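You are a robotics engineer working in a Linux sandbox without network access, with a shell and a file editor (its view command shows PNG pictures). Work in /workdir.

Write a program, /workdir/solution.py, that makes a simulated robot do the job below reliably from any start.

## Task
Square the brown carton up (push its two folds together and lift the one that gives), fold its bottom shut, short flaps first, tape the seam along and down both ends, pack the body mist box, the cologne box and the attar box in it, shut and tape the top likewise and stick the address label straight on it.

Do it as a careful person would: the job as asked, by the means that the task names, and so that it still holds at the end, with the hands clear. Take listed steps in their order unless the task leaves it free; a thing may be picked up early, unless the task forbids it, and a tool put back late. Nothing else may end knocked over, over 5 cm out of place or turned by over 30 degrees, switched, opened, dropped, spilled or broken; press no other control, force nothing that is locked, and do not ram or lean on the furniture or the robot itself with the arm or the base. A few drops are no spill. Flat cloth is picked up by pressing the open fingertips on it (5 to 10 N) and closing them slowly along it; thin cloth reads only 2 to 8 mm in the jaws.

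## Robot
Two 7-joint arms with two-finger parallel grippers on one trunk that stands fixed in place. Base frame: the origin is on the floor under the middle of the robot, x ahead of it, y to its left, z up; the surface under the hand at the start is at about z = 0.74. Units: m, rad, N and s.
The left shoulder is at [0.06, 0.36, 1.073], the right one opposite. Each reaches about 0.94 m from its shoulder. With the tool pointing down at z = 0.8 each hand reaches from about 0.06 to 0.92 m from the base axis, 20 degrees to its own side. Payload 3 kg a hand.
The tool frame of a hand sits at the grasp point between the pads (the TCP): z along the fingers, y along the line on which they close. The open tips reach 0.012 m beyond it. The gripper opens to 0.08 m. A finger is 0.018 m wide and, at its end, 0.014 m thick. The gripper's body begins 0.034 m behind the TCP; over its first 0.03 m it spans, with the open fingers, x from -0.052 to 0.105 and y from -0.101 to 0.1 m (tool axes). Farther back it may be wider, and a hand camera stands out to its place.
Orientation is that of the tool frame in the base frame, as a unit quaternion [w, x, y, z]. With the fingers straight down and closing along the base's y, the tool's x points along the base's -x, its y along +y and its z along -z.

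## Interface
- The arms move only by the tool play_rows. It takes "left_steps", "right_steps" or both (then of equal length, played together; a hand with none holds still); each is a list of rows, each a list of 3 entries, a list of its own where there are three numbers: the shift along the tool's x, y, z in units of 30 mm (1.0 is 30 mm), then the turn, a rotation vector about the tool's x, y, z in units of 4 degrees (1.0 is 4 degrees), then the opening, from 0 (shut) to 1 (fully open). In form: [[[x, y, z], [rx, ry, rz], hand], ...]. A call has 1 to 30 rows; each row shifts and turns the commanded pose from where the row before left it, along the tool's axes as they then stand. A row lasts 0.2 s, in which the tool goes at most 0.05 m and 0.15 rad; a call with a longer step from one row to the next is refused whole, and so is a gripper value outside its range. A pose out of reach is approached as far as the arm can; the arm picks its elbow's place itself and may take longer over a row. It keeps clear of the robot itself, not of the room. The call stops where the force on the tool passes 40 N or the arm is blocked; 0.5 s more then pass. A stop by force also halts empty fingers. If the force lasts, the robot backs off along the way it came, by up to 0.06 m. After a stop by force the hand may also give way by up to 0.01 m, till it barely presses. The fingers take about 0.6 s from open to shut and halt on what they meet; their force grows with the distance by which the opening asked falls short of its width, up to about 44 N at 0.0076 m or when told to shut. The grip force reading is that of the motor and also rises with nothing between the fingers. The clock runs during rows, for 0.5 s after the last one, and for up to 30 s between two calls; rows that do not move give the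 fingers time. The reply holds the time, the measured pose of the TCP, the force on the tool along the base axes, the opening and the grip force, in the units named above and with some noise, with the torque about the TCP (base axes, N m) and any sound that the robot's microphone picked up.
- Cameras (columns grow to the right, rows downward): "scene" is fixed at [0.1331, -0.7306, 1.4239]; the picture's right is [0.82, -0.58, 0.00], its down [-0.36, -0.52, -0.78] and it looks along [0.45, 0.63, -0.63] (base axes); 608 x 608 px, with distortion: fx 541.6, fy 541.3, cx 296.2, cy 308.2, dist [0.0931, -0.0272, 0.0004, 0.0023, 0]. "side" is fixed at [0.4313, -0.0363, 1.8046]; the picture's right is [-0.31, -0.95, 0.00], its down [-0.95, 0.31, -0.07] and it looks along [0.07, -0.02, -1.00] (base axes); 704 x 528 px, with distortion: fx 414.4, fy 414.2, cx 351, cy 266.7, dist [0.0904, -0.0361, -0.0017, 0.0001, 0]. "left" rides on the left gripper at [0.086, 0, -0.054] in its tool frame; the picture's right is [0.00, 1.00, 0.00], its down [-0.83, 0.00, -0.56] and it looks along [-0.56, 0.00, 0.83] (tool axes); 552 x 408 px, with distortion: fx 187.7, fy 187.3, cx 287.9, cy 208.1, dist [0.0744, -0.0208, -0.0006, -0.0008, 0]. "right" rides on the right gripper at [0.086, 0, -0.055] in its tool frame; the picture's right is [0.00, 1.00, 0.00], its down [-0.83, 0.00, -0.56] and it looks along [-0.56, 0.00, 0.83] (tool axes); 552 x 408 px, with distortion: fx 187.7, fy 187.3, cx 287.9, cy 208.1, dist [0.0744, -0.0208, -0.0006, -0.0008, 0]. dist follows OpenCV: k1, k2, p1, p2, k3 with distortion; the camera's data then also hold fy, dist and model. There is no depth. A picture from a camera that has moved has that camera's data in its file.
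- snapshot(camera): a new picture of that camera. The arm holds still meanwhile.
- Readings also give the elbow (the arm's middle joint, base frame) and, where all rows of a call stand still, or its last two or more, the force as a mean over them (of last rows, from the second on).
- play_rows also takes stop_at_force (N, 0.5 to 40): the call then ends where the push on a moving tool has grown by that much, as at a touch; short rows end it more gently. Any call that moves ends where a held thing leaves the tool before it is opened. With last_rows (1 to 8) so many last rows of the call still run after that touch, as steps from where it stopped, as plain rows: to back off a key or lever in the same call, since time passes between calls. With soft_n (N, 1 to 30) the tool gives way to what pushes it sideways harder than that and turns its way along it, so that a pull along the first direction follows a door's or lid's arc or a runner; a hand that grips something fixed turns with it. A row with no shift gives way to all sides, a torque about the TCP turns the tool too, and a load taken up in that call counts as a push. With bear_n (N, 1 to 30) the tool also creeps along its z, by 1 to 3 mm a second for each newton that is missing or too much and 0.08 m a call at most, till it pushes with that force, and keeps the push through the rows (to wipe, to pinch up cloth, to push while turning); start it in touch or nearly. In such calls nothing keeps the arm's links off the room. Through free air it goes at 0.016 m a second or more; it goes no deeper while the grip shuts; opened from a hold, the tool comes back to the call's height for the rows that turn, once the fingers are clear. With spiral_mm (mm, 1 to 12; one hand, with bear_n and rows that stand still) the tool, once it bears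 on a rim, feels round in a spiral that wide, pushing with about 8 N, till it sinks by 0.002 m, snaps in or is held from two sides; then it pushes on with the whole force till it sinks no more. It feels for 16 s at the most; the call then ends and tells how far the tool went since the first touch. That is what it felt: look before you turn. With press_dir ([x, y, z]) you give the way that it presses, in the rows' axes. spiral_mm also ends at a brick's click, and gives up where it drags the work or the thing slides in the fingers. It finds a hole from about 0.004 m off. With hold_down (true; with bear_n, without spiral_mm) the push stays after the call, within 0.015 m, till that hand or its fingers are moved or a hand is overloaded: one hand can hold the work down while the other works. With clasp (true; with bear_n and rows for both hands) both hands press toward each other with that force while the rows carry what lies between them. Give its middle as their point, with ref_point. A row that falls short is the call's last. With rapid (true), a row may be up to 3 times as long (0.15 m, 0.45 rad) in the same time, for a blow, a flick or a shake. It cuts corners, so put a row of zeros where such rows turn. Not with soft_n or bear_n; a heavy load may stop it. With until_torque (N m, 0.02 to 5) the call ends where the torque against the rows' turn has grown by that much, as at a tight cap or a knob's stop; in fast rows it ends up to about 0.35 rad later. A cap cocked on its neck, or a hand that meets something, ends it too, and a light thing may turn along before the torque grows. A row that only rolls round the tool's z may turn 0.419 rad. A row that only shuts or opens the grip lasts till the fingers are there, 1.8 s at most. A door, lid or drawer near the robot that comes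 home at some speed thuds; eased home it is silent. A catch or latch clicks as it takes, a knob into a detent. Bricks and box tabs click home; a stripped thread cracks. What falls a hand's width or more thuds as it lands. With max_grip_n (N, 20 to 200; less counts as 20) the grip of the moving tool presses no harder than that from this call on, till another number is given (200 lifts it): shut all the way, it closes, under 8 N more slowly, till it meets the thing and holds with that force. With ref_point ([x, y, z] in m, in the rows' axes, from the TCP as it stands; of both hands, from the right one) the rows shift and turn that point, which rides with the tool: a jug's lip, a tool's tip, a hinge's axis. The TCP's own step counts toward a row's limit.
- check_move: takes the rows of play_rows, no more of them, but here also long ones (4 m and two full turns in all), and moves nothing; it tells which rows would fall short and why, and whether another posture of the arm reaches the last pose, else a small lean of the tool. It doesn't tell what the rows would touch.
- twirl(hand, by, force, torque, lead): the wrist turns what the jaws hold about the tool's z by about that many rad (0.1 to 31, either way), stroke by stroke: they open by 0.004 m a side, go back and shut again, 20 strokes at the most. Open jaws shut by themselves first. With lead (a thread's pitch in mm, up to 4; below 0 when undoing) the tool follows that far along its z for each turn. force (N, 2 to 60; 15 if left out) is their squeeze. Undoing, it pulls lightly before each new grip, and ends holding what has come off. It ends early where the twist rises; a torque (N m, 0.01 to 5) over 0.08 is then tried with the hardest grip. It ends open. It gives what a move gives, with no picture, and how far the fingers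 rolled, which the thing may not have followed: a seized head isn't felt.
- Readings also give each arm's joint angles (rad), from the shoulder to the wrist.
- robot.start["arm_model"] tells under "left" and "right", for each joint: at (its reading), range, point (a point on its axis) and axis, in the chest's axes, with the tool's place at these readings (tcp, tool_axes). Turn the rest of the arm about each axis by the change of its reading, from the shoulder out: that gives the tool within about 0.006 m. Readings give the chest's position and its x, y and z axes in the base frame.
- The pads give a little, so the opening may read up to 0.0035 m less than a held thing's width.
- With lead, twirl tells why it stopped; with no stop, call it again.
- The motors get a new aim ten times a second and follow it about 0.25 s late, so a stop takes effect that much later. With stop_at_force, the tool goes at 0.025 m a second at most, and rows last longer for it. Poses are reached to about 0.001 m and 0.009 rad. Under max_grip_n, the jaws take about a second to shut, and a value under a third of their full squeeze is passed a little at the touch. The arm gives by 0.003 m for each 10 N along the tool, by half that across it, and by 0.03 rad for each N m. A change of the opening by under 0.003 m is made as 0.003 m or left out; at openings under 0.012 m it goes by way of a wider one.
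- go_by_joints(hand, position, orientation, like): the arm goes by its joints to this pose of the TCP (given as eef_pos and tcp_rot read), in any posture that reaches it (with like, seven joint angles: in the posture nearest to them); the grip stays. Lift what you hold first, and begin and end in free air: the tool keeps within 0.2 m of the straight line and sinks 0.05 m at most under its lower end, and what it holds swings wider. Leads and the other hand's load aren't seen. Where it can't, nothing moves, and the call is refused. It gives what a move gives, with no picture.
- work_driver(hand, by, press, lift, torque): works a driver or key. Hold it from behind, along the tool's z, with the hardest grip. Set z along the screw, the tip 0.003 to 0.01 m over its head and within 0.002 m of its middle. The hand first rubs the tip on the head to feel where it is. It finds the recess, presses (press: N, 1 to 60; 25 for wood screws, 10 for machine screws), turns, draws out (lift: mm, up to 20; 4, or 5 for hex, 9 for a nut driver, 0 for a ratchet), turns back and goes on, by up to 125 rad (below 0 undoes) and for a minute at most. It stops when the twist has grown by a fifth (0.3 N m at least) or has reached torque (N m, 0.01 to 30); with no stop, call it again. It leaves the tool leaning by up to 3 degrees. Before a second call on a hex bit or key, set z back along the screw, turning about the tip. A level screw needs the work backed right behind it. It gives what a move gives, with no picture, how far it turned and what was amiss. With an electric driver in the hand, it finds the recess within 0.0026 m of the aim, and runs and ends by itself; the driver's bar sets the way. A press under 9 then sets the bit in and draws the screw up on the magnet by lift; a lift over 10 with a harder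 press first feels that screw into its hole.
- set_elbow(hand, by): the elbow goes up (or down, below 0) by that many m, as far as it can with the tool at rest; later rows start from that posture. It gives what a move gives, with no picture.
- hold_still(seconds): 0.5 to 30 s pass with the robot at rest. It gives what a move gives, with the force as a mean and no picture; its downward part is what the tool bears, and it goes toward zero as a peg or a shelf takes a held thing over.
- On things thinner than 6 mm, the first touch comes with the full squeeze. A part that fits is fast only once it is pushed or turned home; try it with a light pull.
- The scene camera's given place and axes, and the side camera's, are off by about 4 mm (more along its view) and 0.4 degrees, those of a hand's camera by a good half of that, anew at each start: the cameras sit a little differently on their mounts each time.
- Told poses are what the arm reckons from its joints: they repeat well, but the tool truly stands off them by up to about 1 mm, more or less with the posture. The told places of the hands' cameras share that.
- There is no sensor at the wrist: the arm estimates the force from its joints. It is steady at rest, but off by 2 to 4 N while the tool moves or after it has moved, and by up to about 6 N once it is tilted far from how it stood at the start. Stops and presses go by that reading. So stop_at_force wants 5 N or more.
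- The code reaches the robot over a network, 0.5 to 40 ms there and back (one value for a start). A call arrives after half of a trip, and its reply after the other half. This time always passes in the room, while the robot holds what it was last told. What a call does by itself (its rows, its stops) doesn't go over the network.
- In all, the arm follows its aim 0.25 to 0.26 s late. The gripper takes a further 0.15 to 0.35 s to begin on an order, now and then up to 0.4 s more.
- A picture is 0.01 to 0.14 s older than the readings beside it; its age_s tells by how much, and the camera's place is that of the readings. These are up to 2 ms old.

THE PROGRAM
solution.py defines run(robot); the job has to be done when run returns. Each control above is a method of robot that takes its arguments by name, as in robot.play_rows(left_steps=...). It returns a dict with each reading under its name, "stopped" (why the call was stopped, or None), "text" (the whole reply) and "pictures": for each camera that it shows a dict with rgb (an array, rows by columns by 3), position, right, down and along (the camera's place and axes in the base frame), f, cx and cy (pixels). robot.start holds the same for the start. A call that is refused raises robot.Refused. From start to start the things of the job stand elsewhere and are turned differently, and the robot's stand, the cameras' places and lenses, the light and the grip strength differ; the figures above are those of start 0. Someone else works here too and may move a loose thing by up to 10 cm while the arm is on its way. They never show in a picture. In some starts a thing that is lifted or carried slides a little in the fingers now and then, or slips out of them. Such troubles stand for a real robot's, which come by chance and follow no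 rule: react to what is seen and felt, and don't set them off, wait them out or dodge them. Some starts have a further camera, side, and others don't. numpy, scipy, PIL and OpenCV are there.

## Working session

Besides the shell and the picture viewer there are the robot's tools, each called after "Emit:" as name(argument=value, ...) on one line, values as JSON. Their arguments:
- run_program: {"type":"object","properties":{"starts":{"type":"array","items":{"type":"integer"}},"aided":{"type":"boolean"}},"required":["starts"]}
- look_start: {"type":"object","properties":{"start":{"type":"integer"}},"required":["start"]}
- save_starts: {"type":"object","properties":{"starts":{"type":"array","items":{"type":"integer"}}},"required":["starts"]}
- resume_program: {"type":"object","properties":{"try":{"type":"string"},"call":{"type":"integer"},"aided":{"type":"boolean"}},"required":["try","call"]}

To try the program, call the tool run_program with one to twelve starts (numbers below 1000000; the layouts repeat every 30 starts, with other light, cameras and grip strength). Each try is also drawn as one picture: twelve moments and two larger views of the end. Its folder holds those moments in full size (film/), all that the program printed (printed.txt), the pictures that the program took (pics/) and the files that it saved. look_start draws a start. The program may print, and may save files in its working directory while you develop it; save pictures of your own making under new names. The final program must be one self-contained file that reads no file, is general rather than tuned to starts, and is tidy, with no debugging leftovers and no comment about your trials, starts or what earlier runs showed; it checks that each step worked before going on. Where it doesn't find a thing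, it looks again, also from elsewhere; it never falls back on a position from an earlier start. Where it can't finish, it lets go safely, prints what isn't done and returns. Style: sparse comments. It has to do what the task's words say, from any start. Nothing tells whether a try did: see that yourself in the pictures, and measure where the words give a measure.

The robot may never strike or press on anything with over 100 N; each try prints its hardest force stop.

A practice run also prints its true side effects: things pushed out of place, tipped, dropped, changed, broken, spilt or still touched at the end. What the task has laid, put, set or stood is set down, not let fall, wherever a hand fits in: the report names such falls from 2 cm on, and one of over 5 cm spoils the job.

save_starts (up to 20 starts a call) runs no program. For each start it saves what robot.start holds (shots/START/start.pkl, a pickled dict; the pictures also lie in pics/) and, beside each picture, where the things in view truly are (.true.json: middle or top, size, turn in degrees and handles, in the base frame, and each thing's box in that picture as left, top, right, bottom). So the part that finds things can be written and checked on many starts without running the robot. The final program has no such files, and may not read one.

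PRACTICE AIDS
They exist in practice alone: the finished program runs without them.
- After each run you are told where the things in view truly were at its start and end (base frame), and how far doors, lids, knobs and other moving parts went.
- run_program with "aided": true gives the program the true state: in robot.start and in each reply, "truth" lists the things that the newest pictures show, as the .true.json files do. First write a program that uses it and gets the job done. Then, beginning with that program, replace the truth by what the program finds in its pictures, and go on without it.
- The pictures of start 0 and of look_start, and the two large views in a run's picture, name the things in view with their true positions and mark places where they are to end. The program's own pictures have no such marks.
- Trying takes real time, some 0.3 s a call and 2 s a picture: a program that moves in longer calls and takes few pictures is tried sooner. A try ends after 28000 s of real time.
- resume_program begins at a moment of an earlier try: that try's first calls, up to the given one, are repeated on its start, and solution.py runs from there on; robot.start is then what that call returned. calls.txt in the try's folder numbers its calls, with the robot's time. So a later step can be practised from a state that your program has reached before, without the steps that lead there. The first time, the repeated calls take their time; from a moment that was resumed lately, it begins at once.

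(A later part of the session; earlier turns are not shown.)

```bash
cd /workdir && cat src/f_cam.py src/g_looks.py src/h_scene.py
```

```text
# ---------------------------------------------------------------- pictures

CAMERA_IN_TOOL = pose((0.086, 0, -0.054), axes((-0.562, 0, 0.827), Y))
TABLE_TINT = vec(-0.19, -0.18)
CELL = 0.005
XS, YS = np.arange(0.1, 1.15, CELL), np.arange(-0.95, 0.65, CELL)


class Picture:
    """A hand camera's picture, sorted into the colours of the things."""

    def __init__(self, data, tool):
        self.tool = tool
        self.at = np.array(data["position"], float)
        self.axes = np.column_stack([data["right"], data["down"], data["along"]]).astype(float)
        self.focal, self.centre = vec(data["f"], data.get("fy", data["f"])), vec(data["cx"], data["cy"])
        self.dist = np.asarray(data.get("dist", np.zeros(5)), float)
        self.masks = {name: cv2.GaussianBlur(np.float32(m), (0, 0), 0.8) for name, m in colours(data["rgb"]).items()}
        self.planes = np.moveaxis(np.float32(data["rgb"]), 2, 0)
        self.clear = np.ones(data["rgb"].shape[:2], np.float32)

    def correct(self, mount_error, opening):
        """Puts the camera where it truly is and blanks out the gripper."""
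        self.at += self.tool[:3, :3] @ mount_error
        finger = np.vstack([grid([-0.011, 0.011], [-0.002, 0.018], [0.014]), grid([-0.016, 0.016], [0, 0.035], [-0.036])])
        body = grid([-0.02, 0.02], np.linspace(-0.1, 0.1, 9), [-0.031, -0.06])
        for part in finger + Y * opening / 2, (finger + Y * opening / 2) * (1, -1, 1), body:
            cv2.fillConvexPoly(self.clear, cv2.convexHull(np.int32(self.project(apply(self.tool, part)))), 0)
        return self

    def project(self, points):
        q = (np.asarray(points, float) - self.at) @ self.axes
        x, y = np.moveaxis(q[..., :2] / np.maximum(q[..., 2:], 0.01), -1, 0)
        r2 = np.minimum(x * x + y * y, ((self.centre / self.focal) ** 2).sum())
        k1, k2, p1, p2, k3 = self.dist
        gain = 1 + r2 * (k1 + r2 * (k2 + r2 * k3)) + 2 * np.clip(p1 * y + p2 * x, -0.1, 0.1)
        return np.stack([x * gain + p2 * r2, y * gain + p1 * r2], -1) * self.focal + self.centre

    def shows(self, colour, points):
        """For each point, how much it has the colour and whether it is in view."""
        pixels = self.project(points)
        clear = pick(self.clear, pixels)
        return pick(self.masks[colour], pixels) * clear, clear


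def pick(image, pixels):
    return ndimage.map_coordinates(image, [pixels[..., 1], pixels[..., 0]], order=1)


def colours(rgb):
    """The cast is taken from the gripper's grey body at the picture's foot, then more exactly from the table."""
    logs = np.log(cv2.GaussianBlur(np.float32(rgb), (0, 0), 0.8) + 2)
    tint = logs[..., :2] - logs[..., 1:]
    tint -= np.median(tint[-8:, tint.shape[1] // 3:-tint.shape[1] // 3], (0, 1))
    light = logs[..., 1] - math.log(120)
    for radius in 0.12, 0.07, 0.05:
        table = np.linalg.norm(tint - TABLE_TINT, axis=2) < radius
        if table.mean() > 0.02:
            tint -= np.median(tint[table], 0) - TABLE_TINT
            light -= np.median(light[table])
    hue, strength = np.degrees(np.arctan2(tint[..., 1], tint[..., 0])), np.linalg.norm(tint, axis=2)
    from_table = np.linalg.norm(tint - TABLE_TINT, axis=2)

    def like(low, high, least):
        return (low < hue) & (hue < high) & (strength > least)

    def filled(mask):
        return cv2.morphologyEx(np.uint8(mask), cv2.MORPH_CLOSE, np.ones((5, 5)))

    def glossy(mask):
        core = ndimage.binary_opening(mask, iterations=2)
        return ndimage.binary_dilation(core, iterations=10, mask=filled(mask | glints))

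    printed = cv2.morphologyEx(light, cv2.MORPH_TOPHAT, np.ones((7, 7))) > 0.12
    glints = (from_table > 0.1) & (printed | (strength < 0.25) & (light > 0))
    grey = strength < 0.15
    return {"table": from_table < 0.085, "card": like(42, 73, 0.24), "tape": like(48, 73, 0.6), "red": like(-8, 25, 0.5),
            "crimson": glossy(like(-35, 22, 0.25)), "yellow": glossy(like(74, 110, 0.2)),
            "navy": glossy(like(-150, -85, 0.18) & (from_table > 0.11)),
            "white": filled(grey & (light > 0)), "dark": grey & (light < -0.05), "black": grey & (light < -0.3)}


def viewing(eye, target, fingers):
    """The tool pose whose camera looks from eye at target, with the fingers on the given side."""
    along = unit(np.subtract(target, eye))
    return pose(eye, axes(along, np.cross(fingers, along))) @ inv(CAMERA_IN_TOOL)


def share(pictures, colour, points):
    """For each point, the share of the pictures that show the colour there."""
    has, clear = np.sum([p.shows(colour, points) for p in pictures], 0)
    return has / np.maximum(clear, 1)


def plan_view(pictures, colour, height, xs=XS, ys=YS):
    return share(pictures, colour, np.stack(np.broadcast_arrays(xs[:, None], ys, TABLE + height), -1))


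def spot(pictures, patches, yaws, allowed):
    """Searches the allowed cells for patches of (colour, weight, height, points). Returns x, y, yaw and the score."""
    if not allowed.any():
        return np.zeros(3), 0.0
    cells = math.ceil(max(np.linalg.norm(p[3], axis=1).max() for p in patches) / CELL)
    window = tuple(slice(max(0, k.min() - cells), k.max() + cells + 1) for k in np.nonzero(allowed))
    xs, ys = XS[window[0]], YS[window[1]]
    views = {key: plan_view(pictures, *key, xs, ys) for key in {(colour, height) for colour, _, height, _ in patches}}
    bins = (np.arange(-cells, cells + 2) - 0.5) * CELL
    best = -9, 0, 0, 0
    for yaw in yaws:
        score = np.where(allowed[window], 0, -9.0)
        for colour, weight, height, points in patches:
            kernel = np.histogram2d(*(rot(Z, yaw)[:2, :2] @ points.T), bins)[0] * weight / len(points)
            score += cv2.filter2D(views[colour, height], -1, kernel, borderType=cv2.BORDER_CONSTANT)
        i, j = np.unravel_index(score.argmax(), score.shape)
        best = max(best, (score[i, j], xs[i], ys[j], yaw))
    return vec(*best[1:]), best[0]


def rims(faces):
    along = np.linspace(0.04, 0.96, 14)[:, None]
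    return faces[:, :, None] * (1 - along) + np.roll(faces, -1, 1)[:, :, None] * along


def outline_errors(picture, colour, faces, variants, reach):
    """Along the outline of some quadrangles: how far out the colour ends, whether it does, and how variants move it."""
    pixels = picture.project(rims(faces))
    tangents = np.gradient(pixels, axis=2)
    normals = tangents[..., ::-1] * (1, -1) / (np.linalg.norm(tangents, axis=-1, keepdims=True) + 1e-9)
    normals *= np.sign(((pixels - pixels.mean((1, 2), keepdims=True)) * normals).sum((2, 3), keepdims=True))
    outside = picture.clear.copy()
    for face, corners in zip(pixels, picture.project(faces)):
        cv2.fillPoly(outside, [np.int32(np.concatenate([corners[:, None], face], 1).reshape(-1, 2).round())], 0)
    use = (pick(outside, pixels + 2 * normals) > 0.7) & (pick(outside, pixels + 4 * normals) > 0.9)
    use &= (pick(picture.clear, pixels - 4 * normals) > 0.9) & (np.linalg.norm(tangents, axis=-1) > 0.4)
    steps = np.arange(-reach - 3, reach + 3.1, 0.5)
    across = pixels[use][:, None] + normals[use][:, None] * steps[:, None]
    fall = -ndimage.gaussian_filter1d(pick(picture.masks[colour], across), 2.5, order=1, mode="nearest")
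    rows, at = np.arange(len(fall)), (fall * (1 - 0.5 * np.abs(steps) / reach))[:, 5:-5].argmax(1) + 5
    change = ndimage.gaussian_filter1d([pick(plane, across) for plane in picture.planes], 1.5, order=1, mode="nearest")
    contrast, errors = np.maximum(0, (change * change[:, rows, at, None]).sum(0)) ** 2 + 1e-9, steps[at]
    for _ in range(2):
        weights = contrast * np.exp(-0.5 * ((steps - errors[:, None]) / 1.8) ** 2)
        errors = weights @ steps / weights.sum(1)
    found = (fall[rows, at] > 0.06) & (pick(picture.clear, pixels[use] + normals[use] * (errors[:, None] + 2)) > 0.9)
    moves = [((picture.project(rims(v)) - pixels) * normals).sum(-1)[use] for v in variants]
    return np.column_stack([errors, found, *moves])


def fit(sightings, guess, spread):
    """Fits outlines, each given as (picture, colour, shape(*values)). Returns the values and the share that fits."""
    guess, spread = np.asarray(guess, float), np.asarray(spread, float)
    change, quality = np.zeros(len(guess) + 1), 0.0
    for reach in 18, 10, 5, 3:
        values = guess + change[:-1] * spread
        rows = [outline_errors(picture, colour, shape(*values), [shape(*(values + d)) for d in np.diag(spread / 20)], reach)
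                for picture, colour, shape in sightings]
        if sum(map(len, rows)) < 30:
            return guess, 0.0
        rows = np.vstack(rows)
        slopes = np.column_stack([rows[:, 2:] * 20, np.full(len(rows), 0.5)])
        wanted, left = rows[:, 0] + slopes @ change, rows[:, 0]
        for width in reach * np.geomspace(0.8, 0.3, 5):
            weighted = slopes.T * rows[:, 1] / (1 + (left / width) ** 2) ** 2
            change = np.linalg.solve(weighted @ slopes + 2 * np.eye(len(change)), weighted @ wanted)
            left = wanted - slopes @ change
        quality = np.mean(rows[:, 1] * (np.abs(left) < 1.6))
    return guess + change[:-1] * spread, quality


def mount_errors(picture):
    """How far the camera is off its told place on the tool, if the pads of the open fingers show it well."""
    error, quality = fit([(picture, "black", lambda *e: apply(picture.tool, PADS - e))], (0, 0, 0), (0.003, 0.003, 0.003))
    return [error] if quality > 0.5 else []


# ---------------------------------------------------------------- how the things look

def patch(x0, x1, y0, y1):
    return grid(np.arange(x0 + 0.001, x1, 0.003), np.arange(y0 + 0.001, y1, 0.003))


def frame_patch(half, width):
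    points = patch(-half[0] - width, half[0] + width, -half[1] - width, half[1] + width)
    return points[(np.abs(points) > half[:2]).any(1)]


def ring_patch(centre, inner, outer):
    points = patch(-outer, outer, -outer, outer)
    radius = np.linalg.norm(points, axis=1)
    return points[(inner <= radius) & (radius < outer)] + centre[:2]


def plain_patches(colour, half, *heights):
    return [(colour, sign / len(heights), height, points) for height in heights
            for sign, points in ((1, patch(-half[0], half[0], -half[1], half[1])), (-1, frame_patch(half, 0.015)))]


def sleeve(foot, top):
    return np.stack([foot, np.roll(foot, -1, 0), np.roll(top, -1, 0), top], 1)


def cuboid(half, low, high):
    return np.vstack([sleeve(rectangle(half, low), rectangle(half, high)), [rectangle(half, high)]])


def disc(centre, radius):
    rim = vec(*((cos(a), sin(a), 0) for a in range(0, 360, 18))) * radius + centre
    return np.stack([rim[:9], rim[1:10], rim[18:9:-1], rim[:10:-1]], 1)


def lying(faces):
    return lambda x, y, yaw: apply(flat_pose(x, y, TABLE, yaw), faces)


def standing(rim):
    """The walls and the four upper flaps of the carton, whose end walls may be skewed."""
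    def shape(x, y, yaw, skew, *flaps):
        faces = list(sleeve(rectangle(OUTER, TABLE - rim), rectangle(OUTER, CARD / 2)))
        for out, angle in zip(SIDES, flaps):
            along = np.cross(Z, out) * (INNER - 0.003)
            faces.append([on_flap(out, angle, r, CARD / 2) + along * s for r, s in ((0, -1), (0, 1), (FLAP, 1), (FLAP, -1))])
        return apply(flat_pose(x, y, rim, yaw), np.array(faces) @ vec(X, (-sin(skew), cos(skew), 0), Z))
    return shape


PADS = np.vstack([cuboid(vec(0.0078, 0.0052, 0), -0.0051, 0.011) + (-0.0005, y, 0) for y in (-0.045, 0.045)])
BOXES = {"body mist box": "crimson", "cologne box": "yellow", "attar box": "navy"}
# For each thing: the patches and yaws to search for, and the colour and faces of its outline.
LOOKS = {
    "flat carton": (plain_patches("card", FLAT, 0.006), range(-180, 0, 5), "card",
                    cuboid(FLAT, 0, 0.009) + X * 0.002),
    "tape gun": ([("red", 0.4, 0.035, patch(-0.153, -0.025, -0.028, -0.007)), ("red", 0.3, HUB[2], ring_patch(HUB, 0, 0.036)),
                  ("card", 0.3, HUB[2], ring_patch(HUB, 0.039, 0.055))], range(-180, 180, 6), "red",
                 np.vstack([cuboid(vec(0.0646, 0.0106, 0), 0.0173, 0.0434) + (-0.088, -0.0178, 0), disc(HUB, 0.0367)])),
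    "label": ([("white", 0.5, FEEDER, patch(-0.038, 0.038, -0.04, 0.04)),
               ("dark", 0.5, FEEDER, np.vstack([patch(-0.06, 0.06, 0.043, 0.1), patch(-0.06, -0.042, -0.01, 0.043),
                                               patch(0.042, 0.06, -0.01, 0.043)]))],
              range(-270, 90, 6), "white", rectangle(LABEL, FEEDER)[None]),
    "leaflet": ([("white", 0.4, 0.008, patch(-0.21, 0.21, -0.093, -0.086)), ("table", 0.3, 0, patch(-0.21, 0.21, -0.11, -0.1)),
                 ("white", 0.3, 0.06, patch(-0.21, 0.21, -0.06, -0.045))], range(-130, -50, 3), "white",
                vec(((-0.21, -0.0965, 0), (0.21, -0.0965, 0), (0.21, 0.0965, 0.265), (-0.21, 0.0965, 0.265)))),
    **{name: (plain_patches(colour, BOX, 0, 0.036), range(-90, 90, 9), colour, cuboid(BOX, 0, 0.036))
       for name, colour in BOXES.items()}}
# The room that each thing takes: blocks, given by their middle and half size.
BULK = {"flat carton": [(shift(z=0.005), FLAT + 0.005)],
        "tape gun": [(shift(-0.088, -0.0175, 0.022), (0.066, 0.012, 0.022)), (shift(0.036, 0.003, 0.029), (0.052, 0.06, 0.029)),
                     (shift(0.115, -0.03, 0.029), (0.04, 0.033, 0.029))],
        "feeder": [(shift(0, 0.043, FEEDER / 2), (0.06, 0.059, FEEDER / 2)), (shift(z=FEEDER), LABEL + 0.002)],
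        "leaflet": [(shift(0, 0.016, 0.121) @ turn(X, -36), (0.21, 0.02, 0.17))],
        **{name: [(shift(z=BOX[2]), BOX)] for name in BOXES}}
ARM_BASES = [(shift(0.06, y, 0.9), (0.07, 0.07, 0.25)) for y in (-0.36, 0.36)]


# ---------------------------------------------------------------- the scene

class Scene:
    """Where the things are, as the hand cameras last saw them."""

    def __init__(self, arms):
        self.arms = arms
        self.places, self.mounts = {}, {}
        self.near, self.left, self.bare = XS[0], YS[-1], None
        self.carton, self.skew, self.flaps = None, 0.0, np.zeros(4)

    def shoot(self, *hands):
        pictures = []
        for hand in hands:
            picture = Picture(self.arms.robot.snapshot(camera=hand)["pictures"][hand], self.arms.measured(hand))
            if len(self.mounts.setdefault(hand, [])) < 3 and self.arms.width(hand) > 0.0795:
                self.mounts[hand] += mount_errors(picture)
            pictures.append(picture.correct(np.median(self.mounts[hand] or [0 * X], 0), self.arms.width(hand)))
        return pictures

    def see_table(self, pictures):
        bare = ndimage.binary_opening(plan_view(pictures, "table", 0) > 0.4, iterations=2)
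        parts, count = ndimage.label(bare)
        if not count:
            raise Failed("the table was not found")
        self.bare = parts == np.bincount(parts[bare]).argmax()
        self.near = np.percentile(XS[self.bare.argmax(0)[self.bare.any(0)]], 30)
        self.left = np.percentile(YS[::-1][self.bare[:, ::-1].argmax(1)[self.bare.any(1)]], 60)

    def see(self, name, pictures, within=9.0):
        """Measures a thing where it was, or else searches for it within that distance. True if it is there."""
        patches, yaws, colour, faces = LOOKS[name]
        sightings = [(p, colour, lying(faces)) for p in pictures]
        allowed = (XS[:, None] > self.near) & (YS < self.left)
        if name in self.places:
            allowed &= around(self.places[name], within)
        if name in BOXES and "tape gun" in self.places:
            allowed &= ~around(self.places["tape gun"] @ shift(-0.04), 0.12)
        guess, score = spot(pictures, patches, yaws, allowed)
        if score < (0.3 if name in BOXES else 0.6 if name == "tape gun" else 0.7):
            return False
        tries = [fit(sightings, guess + Z * yaw, (0.01, 0.01, 10)) for yaw in ((0, -45, 45, 90) if name in BOXES else (0,))]
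        (x, y, yaw), quality = max(tries, key=lambda result: result[1])
        if quality < 0.35:
            return False
        self.places[name] = flat_pose(x, y, TABLE, yaw)
        if name == "label":
            self.places["feeder"] = self.places[name]
        return True

    def survey(self, names, hands=HANDS):
        """Looks over the table from one place after another until all these things are found."""
        pictures, missing = [], list(names)
        for k, (x, *sides) in enumerate(((0.42, 0.2, -0.36), (0.56, 0.36, -0.56), (0.62, 0.1, -0.25), (0.4, 0, -0.65))):
            ahead = max(0.1, self.near + 0.3 - x)
            self.arms.reach(**{h: viewing((x, y, 1.2), (x + ahead, 0.85 * y, TABLE), X)
                               for h, y in zip(HANDS, sides) if h in hands}, grip=0.08)
            pictures += self.shoot(*hands)
            if not self.places:
                self.see_table(pictures)
            if k:
                missing = [name for name in missing if not self.see(name, pictures)]
                if not set(missing) - {"leaflet"}:
                    return
        raise Failed("not found: " + ", ".join(missing))

    def see_carton(self, pictures):
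        rim = self.carton[2, 3]
        sightings = [(p, "card", standing(rim)) for p in pictures]
        yaw = yaw_of(self.carton)
        found = spot(pictures, plain_patches("card", OUTER, 0, rim - TABLE), yaw + np.arange(-40, 41, 8), around(self.carton, 0.15))
        tries = [fit(sightings, [*guess, self.skew, *self.flaps], (0.008, 0.008, 4, 4, 12, 12, 12, 12))
                 for guess in ((*self.carton[:2, 3], yaw), found[0])]
        (x, y, yaw, skew, *flaps), quality = max(tries, key=lambda result: result[1])
        if quality > 0.5:
            self.carton, self.skew, self.flaps = flat_pose(x, y, rim, yaw), skew, vec(*flaps)
        return quality > 0.5

    def measure_carton(self, hands=HANDS):
        """Looks at the standing carton from its sides, and notes what else has moved."""
        pictures = []
        for ahead, aside, height in (0.08, 0.27, 0.4), (0.2, 0.2, 0.4), (0.1, 0.3, 0.5):
            middle = vec(*self.carton[:2, 3], TABLE + 0.06)
            eyes = {h: vec(np.clip(middle[0] + ahead, 0.45, 0.68), middle[1] + SIDE[h] * (aside + 0.05 * (len(hands) == 1)), TABLE + height) for h in hands}
            self.arms.reach(**{h: viewing(eye, middle + Z * 0.08, middle - eye + Z * height) for h, eye in eyes.items()}, grip=0.08)
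            pictures += self.shoot(*hands)
            if len(pictures) > 1 and self.see_carton(pictures):
                return pictures
        raise Failed("the carton does not stand as it should")

    def blocks(self, *without):
        return [(place @ middle, half) for name, place in self.places.items() if name not in without
                for middle, half in BULK.get(name, [])] + ARM_BASES

    def around_box(self, name):
        return self.blocks(name) + ([] if self.carton is None else carton_blocks(self.carton, self.flaps))

    def rate(self, frames, keys, body=None, blocks=None):
        """How well the keys, given in each of the frames, are reached clear of the things and the other arm. 1 is ample."""
        frames = np.reshape(frames, (-1, 4, 4))
        blocks = self.blocks("flat carton", *BOXES) if blocks is None else blocks
        shape = np.vstack([room_for(pose(), keys)] + ([] if body is None else [body]))
        scores = np.minimum(1, [clearance(moved(frame, shape), blocks) / 0.015 for frame in frames])
        for key in keys:
            hopeful, links = scores > -1, []
            if not hopeful.any():
                break
            for hand, (t, _) in key.items():
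                joints, margins = self.arms.chains[hand].postures(frames[hopeful] @ t)
                scores[hopeful] = np.minimum(scores[hopeful], margins / 0.25)
                links.append(self.arms.chains[hand].links(joints))
            if len(links) == 2:
                apart = np.linalg.norm(links[0][:, :, None] - links[1][:, None], axis=3)
                apart[:, :4, :4] = 1
                scores[hopeful] = np.minimum(scores[hopeful], (apart.min((1, 2)) - GIRTH) / 0.025)
        return np.maximum(scores, -1)

    def way(self, start, goal, body):
        """A way along the table, bowed toward the robot as far as it takes to pass the things."""
        blocks = self.blocks("flat carton", *BOXES)
        ways = [[shift(-bow * sin(180 * f)) @ blend(start, goal, f) for f in np.linspace(0, 1, 13)] for bow in (0, 0.025, 0.05, 0.08)]
        return max(ways, key=lambda way: min(0.012, clearance(moved(way[1:-1], body), blocks)))

    def stands(self, rim, yaws):
        """Places where the carton could stand on the table."""
        places = grid((0.008, 0.025, 0.045, 0.07, 0.1, 0.13), np.arange(-0.29, min(0.26, self.left - 0.13), 0.03), yaws)
        return vec(*(flat_pose(self.near + 0.1 * abs(cos(yaw)) + 0.07 * abs(sin(yaw)) + x, y, rim, yaw) for x, y, yaw in places))

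    def parking(self, name, grip, room, later):
        """A spot of bare table outside the room, where the box can be put with that grip and later be taken from."""
        blocks = self.around_box(name)
        room = room[room[:, 2] - room[:, 3] < TABLE + 0.06]
        on_table = ndimage.binary_erosion(ndimage.binary_closing(self.bare, iterations=14), iterations=13)
        frames = vec(*(flat_pose(XS[i], YS[j], TABLE, yaw) for i, j in 6 * np.argwhere(on_table[::6, ::6])
                       if XS[i] < 0.93 and YS[j] > 0 for yaw in range(0, 360, 45)))
        scores = vec(*(min(clearance(room, [(t @ shift(z=BOX[2]), BOX)]), clearance(moved(t, BOX_SHAPE), blocks)) for t in frames))
        best = np.argsort(-scores)[:max(60, np.sum(scores > 0.04))]
        frames, scores = frames[best], np.minimum(1, (scores[best] - 0.015) / 0.025)
        again = np.max([self.rate(frames @ g, AT_BOX, blocks=self.blocks(name, "flat carton") + later) for g in PACKING_GRIPS], 0)
        scores = np.min([scores, again, self.rate(frames @ grip, AT_BOX, blocks=blocks)], 0)
        return frames[np.argmax(np.minimum(scores, 0.9) + frames[:, 1, 3] + 0.3 * frames[:, 0, 3])]


def around(place, radius):
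    return np.hypot(XS[:, None] - place[0, 3], YS - place[1, 3]) < radius


def choose(frames, scores, start):
    """The best of the frames, the nearer to start the better."""
    return frames[np.argmax(scores - [d + 0.1 * a for d, a in (gap(start, frame) for frame in frames)])]


def carton_blocks(carton, flaps):
    spread = FLAP * np.sin(np.radians(np.maximum(0, np.negative(flaps)))).reshape(2, 2).max(1)
    return [(carton @ shift(z=-0.1), OUTER + Z * 0.1), (carton @ shift(z=FLAP / 2), OUTER + (*spread, FLAP / 2))]
```

```bash
cd /workdir && cat src/dev.py mk.sh l.sh v.sh; cat tools/dry.py; cat tmp/dry.txt | cut -c1-220 | head -70
```

```text
# ---- DEV
import time as _time, pickle as _pickle, sys as _sys, traceback as _tb, zlib as _z, base64 as _b64
np.set_printoptions(precision=4, suppress=True, linewidth=200)
_LOG = open("log.txt", "w"); _REC = open("rec.pkl", "wb"); _T0 = _time.time()
_RESUME = None; _UPTO = 99; _STRICT = False; _PEEK = ()
def log(*a):
    print(*a, file=_LOG); _LOG.flush()
def _where(n=2):
    f = _sys._getframe(); out = []
    while f:
        if isinstance(f.f_locals.get('self'), (Job, Roller, Scene)) and f.f_code.co_name not in ('attempt', 'shoot') and f.f_code.co_name[0] not in '_<': out.append(f.f_code.co_name)
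        f = f.f_back
    return '.'.join(out[:n])
class Spy:
    def __init__(s, robot):
        s._r = robot; s.start = robot.start; s.Refused = robot.Refused; s.n = 0; s.truth = {}; s.fresh = set(); s.seen = {}; s.k = 0; s.last = robot.start; s.take(robot.start); s.brief(); s.tag = ''
    def take(s, r):
        if r.get("truth"):
            s.fresh = set()
            for t in r["truth"]:
                n = t["name"].replace("brown carton ", ""); s.truth[n] = t; s.fresh.add(n)
    def __getattr__(s, name):
        f = getattr(s._r, name)
        def g(**kw):
            s.n += 1
            try: r = f(**kw)
            except s.Refused as e:
                log(f"!#{s.n} {name} REFUSED {e}"); raise
            s.take(r)
            if "clock" in r:
                s.last = r; w = _where()
                _pickle.dump((name, kw, {**{k: v for k, v in r.items() if k != "pictures"}, 'call': s.n, 'where': w}), _REC); _REC.flush()
                extra = [l[:140] for l in r["text"].split("\n") if not l.startswith(("left_", "right_", "chest", "clock", "left joints", "right joints", "stops so far"))]
                hs = [h for h in (L, R) if h + "_steps" in kw or kw.get("hand") == h] or [L, R]
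                bad = any(not e.startswith('heard') or 'thud' in e for e in extra)
                log(f"{'!' * bad}#{s.n} {w}{'/J' * (name == 'go_by_joints')} t={r['clock']}", *[f"{h[0].upper()}{r[h+'_eef_pos']} F{np.round(r[h+'_wrist_force']).astype(int).tolist()} w{r[h+'_grip_width']}".replace(", ", ",") for h in hs], *extra, s.brief())
            return r
        return g
    def brief(s):
        out = []
        for n in sorted(s.fresh, key=lambda n: n.split()[1:2] + [n]):
            t = s.truth[n]
            if "now" in t: k, x, v = "".join(w[0] for w in n.split()[:2]), vec(t['now'] / 2.5), f"{t['now']:.0f}"
            else:
                c = t.get('centre', t.get('top')); k = n.replace("brown ", "").replace("red tape ", "").replace("address ", "")[:6]
                x = vec(*np.array(c) / 0.0015, t.get('yaw', 0) / 1.5, t.get('tilt', 0) / 1.5); v = f"{np.round(np.array(c) * 1000).astype(int).tolist()}y{t.get('yaw'):.0f}t{t.get('tilt')}".replace(" ", "")
            if k in ("bw", "lw", "inside"):
                if k == "inside" or "right wall" in s.fresh: continue
                a = t['now'] if k == 'lw' else 180 - t['now']; k, x, v = "rw", vec(a / 2.5), f"{a:.0f}"
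            if n in ("label feeder", "carton leaflet"): k = n[-6:]
            if k not in s.seen: s.seen[k] = x
            if np.abs(s.seen[k] - x).max() > 1: out.append(f"{k}={v}"); s.seen[k] = x
        return "| " + " ".join(out) if out else ""
    def snapshot(s, camera, tag=None):
        r = s.__getattr__("snapshot")(camera=camera); p = dict(r["pictures"][camera]); s.k += 1; tag = tag or _where()
        name = f"d{s.k:03d}_{tag}_{camera}"
        cv2.imwrite(name + ".png", p.pop("rgb")[:, :, ::-1]); p["truth"] = dict(s.truth); p["fresh"] = set(s.fresh); p["call"] = s.n
        if camera in HANDS: p['tool'] = s.job.arms.measured(camera); p['opening'] = s.job.arms.width(camera); sc = s.job.scene; p['belief'] = (sc.carton, sc.skew, sc.flaps.copy(), dict(sc.places))
        _pickle.dump(p, open(name + ".pkl", "wb")); log("pic", s.k, tag, camera, s.brief())
        return r
def _true(T, n):
    k = {'flat carton': 'brown carton', 'tape gun': 'red tape gun', 'label': 'address label', 'leaflet': 'carton leaflet'}.get(n, n)
    if k not in T: return None
    F = flat_pose(*T[k]['centre'], T[k]['yaw'] + 90 * ('box' in n))
    return F @ shift(0.07) if n == 'flat carton' else F
def _fmt(K): return f'({K[0,3]:.3f},{K[1,3]:.3f},{yaw_of(K):.0f})'
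def _err(K, T): return '' if T is None else f' err {(K[0,3]-T[0,3])*1000:.0f},{(K[1,3]-T[1,3])*1000:.0f},{wrap(yaw_of(K)-yaw_of(T),180):.1f}'
_see, _see_carton, _fit, _spot = Scene.see, Scene.see_carton, fit, spot; _Q = []
def fit(*a):
    r = _fit(*a); _Q.append(f'{r[1]:.2f}'); return r
def spot(*a):
    r = _spot(*a); _Q.append(f's{r[1]:.2f}'); return r
def _see2(self, name, *a, **k):
    _Q.clear(); r = _see(self, name, *a, **k)
    log('@see', name, *_Q, _fmt(self.places[name]) + _err(self.places[name], _true(self.arms.robot.truth, name)) if r else 'NOT SEEN'); return r
def _see_carton2(self, *a, **k):
    _Q.clear(); r = _see_carton(self, *a, **k); t = self.arms.robot.truth.get('brown carton')
    log('@carton', self.arms.robot.k, *_Q, _fmt(self.carton) + _err(self.carton, t and flat_pose(*t['centre'], t['yaw']) @ shift(-0.07 * sin(self.arms.robot.truth['right wall']['now'] - 90), math.copysign(0.0717, t['centre'][2] - 0.83))) + f' skew {self.skew:.0f} {self.flaps.round().astype(int).tolist()}' if r else 'NOT SEEN'); return r
Scene.see, Scene.see_carton = _see2, _see_carton2
def run(robot):
    spy = Spy(robot); first = 0
    if _RESUME:
        st = _pickle.loads(_z.decompress(_b64.b64decode(_RESUME))); spy.start = st['start']; first = st['k']; spy.n = st['n']; spy.truth = st['truth']; spy.seen = st['seen']
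    job = spy.job = Job(spy)
    if _RESUME:
        job.__dict__.update(st['job']); job.scene.__dict__.update(st['scene']); job.arms.__dict__.update(st['arms'])
    strip = lambda r: {k: v for k, v in r.items() if k not in ('pictures', 'truth')}
    for k, (name, step) in list(enumerate(job.steps()))[first:_UPTO]:
        job.arms.last = strip(job.arms.last); but = lambda o, *n: {a: b for a, b in o.__dict__.items() if a not in n}
        open(f'state{k:02d}.z', 'wb').write(_z.compress(_pickle.dumps(dict(k=k, n=spy.n, start=strip(spy.start), truth=spy.truth, seen=spy.seen, job=but(job, 'arms', 'scene'), scene=but(job.scene, 'arms'), arms=but(job.arms, 'robot', 'chains')))))
        log(f'== {k} {name} call {spy.n} real {_time.time() - _T0:.0f}', *([s[0] + _fmt(v) for s, v in job.stands.items()] if k == 1 else []))
        def traced():
            try: step()
            except Failed as e:
                log('!FAILED', str(e)[:100], [f.name for f in _tb.extract_tb(e.__traceback__)][1:-2]); spy.snapshot('scene', 'fail')
                if _STRICT: raise KeyError(e)
                raise
        try: job.attempt(traced)
        except (Failed, KeyError, robot.Refused) as e:
            print('Stopped at', k, name, str(e)[:100]); log('!STOP', k, repr(e)[:100]); return
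        except Exception:
            log('!CRASH', _tb.format_exc()); raise
        if k in _PEEK: spy.snapshot('scene', f'after{k}')
    job.arms.rest(*HANDS); log('== done real', round(_time.time() - _T0))
#!/bin/bash
# mk.sh "py settings" [rundir step] : dev build; prints the call number to resume from
cd /workdir; cat src/[a-w]_*.py src/dev.py > solution.py; echo "$1" >> solution.py
if [ -n "$2" ]; then python3 - <<F
import zlib,base64,pickle,glob
d=glob.glob('runs/$2*')[0]; b=open(f'{d}/state{$3:02d}.z','rb').read(); print(d,'call',pickle.loads(zlib.decompress(b))['n']); open('solution.py','a').write(f'_RESUME={base64.b64encode(b)!r}\n')
F
fi
python3 -m py_compile solution.py
#!/bin/bash
# l.sh [regex] [run prefix] : log lines (default: steps, vision, troubles)
cd /workdir; r=${2:-$(ls runs | tail -1 | cut -c1-3)}
for d in runs/$r*; do echo "--- $d"; grep -E "${1:-^[=@!]}" $d/log.txt | sed -E 's/([LR])\[[^]]*\] F/\1/g; s/ w0\.0[78][0-9]*//g; s/ w0\.0/ w/g; s/ t=[0-9.]*//' | cut -c1-${W:-190}; done
#!/bin/bash
# v.sh cols scale [glob] : montage of latest run's debug pictures
cd /workdir; d=$(ls -d runs/* | tail -1); echo $d; rm -f tmp/a.png; python3 tools/mont.py tmp/a.png $1 $2 $(ls $d/${3:-d*}.png)
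# kinematic dry run of the whole job: python3 tools/dry.py [-v] layouts...
import re,sys; sys.path.insert(0,'/workdir/tools'); exec(open('/workdir/tools/lib.py').read())
def _grid(xs,ys,zs): return np.array(np.meshgrid(xs,ys,zs)).reshape(3,-1).T
def _sph(p,r): p=np.atleast_2d(p); return np.column_stack([p,np.full(len(p),r)])
_HAND={'body':np.vstack([_sph(_grid([-.01,.01],np.linspace(-.09,.09,19),[-.044]),.01),_sph(_grid([-.004,.004],np.linspace(-.081,.081,11),[-.06,-.075,-.09]),.02)]),
 'rear':_sph(_grid([-.03,-.046],[-.016,0,.016],[-.051,-.063,-.076]),.006),
 'cam':np.vstack([_sph((.096,0,-.068),.02)]),
 'neck':np.vstack([_sph(np.linspace((0,0,-.14),(0,0,-.215),5),.047),_sph([(-.042,.042,-.128),(-.042,-.042,-.128)],.026)])}
_GUN=np.vstack([_sph(np.linspace((-.14,-.0175,.029),(-.03,-.0175,.029),8),.015),
  _sph(np.array([(.0365+.045*math.cos(t),.0075+.045*math.sin(t),z) for t in np.linspace(0,6.28,20) for z in (.01,.029,.048)]),.01),
  _sph(np.array([(x,-.0505,z) for x in (.1363,.12,.1,.08,.06,.04,0.02) for z in (.01,.029,.048)]),.01),_sph([(.13,-.026,z) for z in (.002,.029,.056)],.002)])
def fwd(c,q):
    turns=Rotation.from_rotvec(c.axes*(q-c.at)[:,None]).as_matrix(); r,p=np.eye(3),np.zeros(3); P,D=np.empty((7,3)),np.empty((7,3))
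    for i in range(7):
        P[i],D[i]=r@c.points[i]+p,r@c.axes[i]; r=r@turns[i]; p=P[i]-r@c.points[i]
    return pose(p,r)@c.tool,P,D
def follow(c,goal,q,steps=40):
    q=np.array(q,float)
    for k in range(steps):
        t,P,D=fwd(c,q); e=np.append(goal[:3,3]-t[:3,3],t[:3,:3]@turn_between(t,goal))
        if np.linalg.norm(e)<3e-4: return q
        J=np.vstack([np.cross(D,t[:3,3]-P).T,D.T]); st=J.T@np.linalg.solve(J@J.T+1e-5*np.eye(6),e)
        stuck=((q<=c.low)&(st<0))|((q>=c.high)&(st>0))
        if stuck.any(): J=J*~stuck; st=J.T@np.linalg.solve(J@J.T+1e-5*np.eye(6),e)
        q=np.clip(q+st/max(1,np.abs(st).max()/0.3),c.low,c.high)
class Dry:
    class Refused(Exception): pass
    def __init__(s,n):
        st=pickle.load(open(f'/workdir/shots/{n}/start.pkl','rb')); s.st=st
        s.ch={h:Chain(st['arm_model'][h],vec(*st['chest position'])) for h in (L,R)}
        s.q={h:np.array(st[h+'_joint angles']) for h in (L,R)}; s.w={h:st[h+'_grip_width'] for h in (L,R)}
        s.T={h:pose(st[h+'_eef_pos'],Rotation.from_quat(np.roll(st[h+'_tcp_rot'],-1)).as_matrix()) for h in (L,R)}
        s.n=0; s.clock=0; s.worst={}; s.job=None; s.pics=0; s.jumps=0
        s.start=dict(st); s.start.update(s.reply())
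    def tag(s):
        f=sys._getframe(); out=[]
        while f:
            o=f.f_locals.get('self')
            if isinstance(o,(Job,Roller,Scene)) and f.f_code.co_name not in('attempt',): out.append(f.f_code.co_name+(':'+str(f.f_lineno-J0) if isinstance(o,Job) and not any(':' in x for x in out) else ''))
            f=f.f_back
        return f'{s.step}.'+'<'.join(out[:2])
    def boxes(s):
        sc=s.job.scene; out={'pole':[(shift(-0.168,0,1.3),vec(.03,.03,.6))],'table':[(shift(sc.near+.8,0,.64),vec(.8,1,.1))]}
        for n,p in sc.places.items():
            if n in BULK and not(n=='tape gun' and R in s.job.loads): out[n.split()[0]]=[(p@m,h) for m,h in BULK[n]]
        if sc.carton is not None and s.step!=4:
            K=sc.carton; b=[]
            for o,a in zip(SIDES,sc.flaps):
                F=K@pose(on_flap(o,0,0),axes(Z,o)); w=0.17-abs(o@INNER)
                b+=[(F@shift(0.002,0,-0.085),vec(.002,w,.085))]
                if not s.flaps_move: b+=[(F@turn(Y,-a)@shift(0.002,0,0.035),vec(.002,w,.035))]
            out['K']=b
        return out
    def parts(s,h):
        t,p,ax=fwd(s.ch[h],s.q[h]); T=s.T[h]; mv=lambda S,T=T: np.column_stack([apply(T,S[:,:3]),S[:,3]])
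        out={k:mv(v) for k,v in _HAND.items()}; y=s.w[h]/2+.007
        out['finger']=mv(_sph(_grid([-.002,.002],[-y,y],[.005,-.005,-.015,-.025]),.007))
        e=p[4]+ax[4]*np.dot(p[3]-p[4],ax[4])
        out['wrist']=np.vstack([_sph([p[5],p[5]+.06*ax[5],p[5]-.06*ax[5]],.055)])
        out['fore']=np.vstack([_sph(np.linspace(e,p[5],8),.06),_sph([p[3]+.05*ax[3],p[3]-.05*ax[3]],.065)])
        out['base']=np.vstack([_sph(np.linspace(p[1],p[2],6),.065),_sph([p[1]+.06*ax[1],p[1]-.06*ax[1]],.065),_sph(np.linspace(p[1],p[1]-.33*Z,7),.07)])
        if h==R and R in s.job.loads: out['GUN']=mv(_GUN,T@inv(GUN_GRIP))
        return out
    def check(s,w,moving,boxes):
        P={h:s.parts(h) for h in (L,R)}
        def note(k,d):
            if d<w.get(k,9): w[k]=d
        for h in moving:
            m=np.minimum(s.q[h]-s.ch[h].low,s.ch[h].high-s.q[h]); note(f'{h[0]}.q{m.argmin()+1}',m.min()/5)
            names=np.concatenate([[k]*len(S) for k,S in P[h].items() if k!='base']); A=np.vstack([S for k,S in P[h].items() if k!='base'])
            for b,bl in boxes.items():
                for F,half in bl:
                    q=np.abs(apply(inv(F),A[:,:3]))-half; d=np.linalg.norm(np.maximum(q,0),axis=1)+np.minimum(q.max(1),0)-A[:,3]
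                    if b in s.touch: d[names=='finger']=1
                    if b in s.touch and b in('table','K'): d[names=='GUN']=1
                    note(f'{h[0]}.{names[d.argmin()]}-{b}',d.min()+0.004)
            o=P[L if h==R else R]; n2=np.concatenate([[k]*len(S) for k,S in o.items()]); B=np.vstack(list(o.values()))
            d=cdist(A[:,:3],B[:,:3])-A[:,3:]-B[:,3]; i,j=np.unravel_index(d.argmin(),d.shape); note(f'{h[0]}.{names[i]}~{n2[j]}',d[i,j])
            B=P[h]['base']; d=(cdist(A[:,:3],B[:,:3])-A[:,3:]-B[:,3]).min(1); d[names=='fore']=1; note(f'{h[0]}.{names[d.argmin()]}-own',d.min())
    def reply(s,stopped=None):
        r={'clock':round(s.clock,1),'stopped':stopped,'text':'','pictures':{}}
        for h in (L,R):
            r.update({h+'_eef_pos':s.T[h][:3,3].round(5).tolist(),h+'_tcp_rot':np.roll(Rotation.from_matrix(s.T[h][:3,:3]).as_quat(),1).tolist(),h+'_wrist_force':[0,0,0],h+'_grip_width':s.w[h],h+'_joint angles':s.q[h].tolist()})
        return r
    def play_rows(s,**kw):
        hs=[h for h in (L,R) if h+'_steps' in kw]; w={}; n=len(kw[hs[0]+'_steps']); acc=0; tag=s.tag()
        s.flaps_move=any(k in tag for k in('fold_','splay:','hold'))and 'measure' not in tag
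        s.touch={'table','K','flat'} if not any(k in tag for k in('measure','hover','survey')) else set()
        if 'take' in tag or 'put' in tag: s.touch|={'tape','body','cologne','attar'}
        if 'stick' in tag: s.touch|={'feeder'}
        boxes=s.boxes()
        if tag.split('.')[1].startswith('settle'): boxes.pop('K')
        for i in range(n):
            for h in hs:
                r=kw[h+'_steps'][i]; T=s.T[h]@pose(np.array(r[0])*0.03,Rotation.from_rotvec(np.radians(np.array(r[1])*4)).as_matrix()); s.w[h]=r[2]*0.08
                g=gap(T,s.T[h]); acc+=g[0]+g[1]*0.2
                if g[0]>0.05 or g[1]>0.15: w['TOOLONG']=-1
                q=follow(s.ch[h],T,s.q[h]); s.T[h]=T
                if q is None: w[h[0]+'.REACH']=-1
                else: s.q[h]=q
            if os.environ.get('TR') and re.search(os.environ['TR'],tag) and (i%int(os.environ.get('EV',4))==0 or i==n-1): print(tag,i,*[f'{h[0]} {s.T[h][:3,3].round(2)} {s.q[h].round(2)}'+(f' easy {s.ch[h].postures(s.T[h])[0][0].round(1)}' if os.environ.get('EZ') else '') for h in hs if h[0] in os.environ.get('H','lr')])
            if acc>0.02 or i==n-1: s.check(w,hs,boxes); acc=0
        s.clock+=0.2*n+0.5; s.n+=1
        for k,d in w.items():
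            if d<0.008: s.worst.setdefault(tag,{})[k]=min(d,s.worst.get(tag,{}).get(k,9))
        return s.reply()
    def go_by_joints(s,hand,position,orientation,like):
        q=follow(s.ch[hand],s.T[hand],like)
        if q is None: raise s.Refused()
        d=gap(fwd(s.ch[hand],(q+s.q[hand])/2)[0],s.T[hand])[0]
        if d>0.025: s.worst.setdefault(s.tag(),{})[hand[0]+'.JUMP']=-d
        s.q[hand]=q; s.n+=1; s.jumps+=1; s.clock+=1.7; return s.reply()
    def hold_still(s,seconds): s.clock+=seconds; s.n+=1; return s.reply()
from scipy.spatial.distance import cdist
J0=sum(len(open(f).read().split('\n'))-1 for f in sorted(glob.glob('/workdir/src/[a-i]_*.py')))
exec(open('/workdir/tools/stubs.py').read())
LAY=pickle.load(open('/workdir/tmp/layouts.pkl','rb'))
fmt=lambda K:f'({K[0,3]:.2f},{K[1,3]:.2f},{wrap(yaw_of(K)+130)-130:.0f})'
def dry(n,upto=99):
    global LAYOUT
    LAYOUT=LAY[n]; d=Dry(n); job=Job(d); d.job=job; t=time.time(); out=[]
    for d.step,(name,step) in enumerate(job.steps()[:upto]):
        try: step()
        except Failed as e: out.append(f'  FAILED {name} {e}'); break
    out.insert(0,f'== {n} near {job.scene.near:.2f} t={d.clock:.0f} calls={d.n} pics={d.pics} jumps={d.jumps} cpu={time.time()-t:.0f} '+' '.join(k[0]+fmt(v)+f'{job.scene.rate(v,*STAGES[k][2:])[0]:.1f}' for k,v in job.stands.items()))
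    for tag,w in d.worst.items(): out.append('  '+tag+' '+' '.join(f'{k}={v*5:.2f}' if '.q' in k else k if v==-1 else f'{k}={v*1000:.0f}' for k,v in sorted(w.items(),key=lambda e:e[1])[:3]))
    return '\n'.join(out)
if __name__=='__main__':
    import multiprocessing as mp
    a=[int(x) for x in sys.argv[1:]] or sorted(LAY); up=int(os.environ.get('UPTO',99))
    with mp.Pool(2) as p:
        for r in p.starmap(dry,[(n,up) for n in a],1): print(r)
== 0 near 0.27 t=720 calls=344 pics=45 jumps=27 cpu=22 b(0.46,0.01,-152)0.8 e(0.46,0.01,-144)1.0 t(0.48,0.07,-168)1.0 p(0.49,0.07,-144)1.0 t(0.48,0.07,-84)1.0
  3.fold_long:319<shut r.rear~neck=4
  3.fold_long:320<shut l.rear~rear=7
  10.fold_long:319<shut r.rear~neck=4
  10.fold_long:320<shut l.rear~rear=7
== 1 near 0.27 t=1287 calls=696 pics=80 jumps=35 cpu=75 b(0.44,0.01,-144)0.7 e(0.43,0.01,-128)1.0 t(0.43,0.10,-160)0.8 p(0.52,0.13,-136)1.0 t(0.48,0.13,-84)1.0
  1.put:209<make_room l.REACH
  1.put:210<make_room l.REACH
  1.put:211<make_room l.REACH
  1.put:213<make_room l.REACH
  1.hover:174<take_box l.REACH
  3.fold_long:319<shut r.rear~neck=4
  3.fold_long:320<shut l.rear~rear=7
  5.take:189<take_box l.wrist-K=6
  5.take:190<take_box l.wrist-K=6
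  5.take:193<take_box l.wrist-K=7
  5.put:209<make_room l.wrist-K=6
  5.put:210<make_room l.wrist-K=6
  5.put:211<make_room l.wrist-K=6
  8.hover:174<take_box l.REACH
  8.take:189<take_box l.REACH
  8.take:190<take_box l.REACH
  8.take:193<take_box l.REACH
  8.pack:401 l.REACH
  10.fold_long:319<shut r.rear~neck=4
  10.fold_long:320<shut l.rear~rear=7
== 2 near 0.23 t=708 calls=336 pics=43 jumps=25 cpu=28 b(0.42,0.04,-144)0.6 e(0.42,0.04,-144)1.0 t(0.44,0.10,-168)0.8 p(0.48,0.10,-144)0.9 t(0.44,0.07,-84)1.0
  1.withdraw:277<erect r.q4=0.00
  3.fold_long:319<shut r.rear~neck=4
  3.fold_long:320<shut l.rear~rear=7
  3.fold_long:321<shut l.q4=0.00
  3.tape:351<shut l.q4=0.04
  4.turn_over:371 r.q4=0.03
  10.fold_long:319<shut r.rear~neck=4
  10.fold_long:320<shut l.rear~rear=7
  10.put:209<tape r.REACH r.q4=0.00
== 3 near 0.22 t=694 calls=334 pics=45 jumps=21 cpu=29 b(0.41,0.04,-144)0.6 e(0.41,0.04,-136)1.0 t(0.44,0.10,-160)0.9 p(0.47,0.10,-144)0.9 t(0.43,0.04,-84)1.0
  3.fold_long:319<shut r.rear~neck=4
  3.fold_long:320<shut l.rear~rear=7
  3.fold_long:321<shut l.q4=0.00
  3.tape:351<shut l.q4=0.02
  4.turn_over:371 r.q4=0.02
  4.withdraw:277<turn_over r.q4=0.04
  10.fold_long:319<shut r.rear~neck=4
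  10.fold_long:320<shut l.rear~rear=7
  10.put:209<tape r.q4=0.02
== 4 near 0.27 t=718 calls=335 pics=45 jumps=22 cpu=29 b(0.39,-0.26,-120)0.8 e(0.48,-0.29,-120)0.9 t(0.43,-0.29,-128)0.8 p(0.52,0.16,-136)0.9 t(0.49,0.19,-76)1.0
  1.erect:270 l.wrist-table=-14 l.q2=0.00
  1.erect:271 l.wrist-table=-35 l.q6=0.00 l.q2=0.00
  1.withdraw:277<erect l.q6=0.00 l.q2=0.00 l.wrist-table=1
  1.withdraw:278<erect l.JUMP=-218
  3.fold_long:319<shut r.rear~neck=4
  3.fold_long:320<shut l.rear~rear=7
  10.fold_long:319<shut r.rear~neck=4
  10.fold_long:320<shut l.rear~rear=7
== 5 near 0.23 t=733 calls=350 pics=45 jumps=32 cpu=30 b(0.36,-0.17,-120)0.5 e(0.38,0.07,-120)1.0 t(0.43,0.22,-176)0.7 p(0.48,0.19,-144)0.6 t(0.42,0.04,-76)1.0
  3.fold_long:319<shut r.rear~neck=4
  3.fold_long:320<shut l.rear~rear=7
  5.splay:389 l.wrist~neck=3 r.neck~wrist=3
  10.fold_long:319<shut r.rear~neck=4
  10.fold_long:320<shut l.rear~rear=7
== 6 near 0.32 t=693 calls=331 pics=45 jumps=19 cpu=26 b(0.49,-0.08,-152)0.8 e(0.49,-0.05,-144)1.0 t(0.52,0.04,-176)1.0 p(0.54,0.04,-144)1.0 t(0.53,0.04,-84)1.0
  3.fold_long:319<shut r.rear~neck=4
  3.fold_long:320<shut l.rear~rear=7
  4.turn_over:371 r.q4=0.03
  10.fold_long:319<shut r.rear~neck=4
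  10.fold_long:320<shut l.rear~rear=7
== 7 near 0.23 t=729 calls=344 pics=45 jumps=25 cpu=34 b(0.38,-0.29,-120)0.8 e(0.46,-0.05,-112)1.0 t(0.38,-0.29,-120)0.5 p(0.48,0.07,-144)1.0 t(0.44,0.07,-84)1.0
  1.erect:270 l.wrist-table=-2 l.q2=0.00
  1.erect:271 l.wrist-table=-35 l.q2=0.00 l.q6=0.03
```

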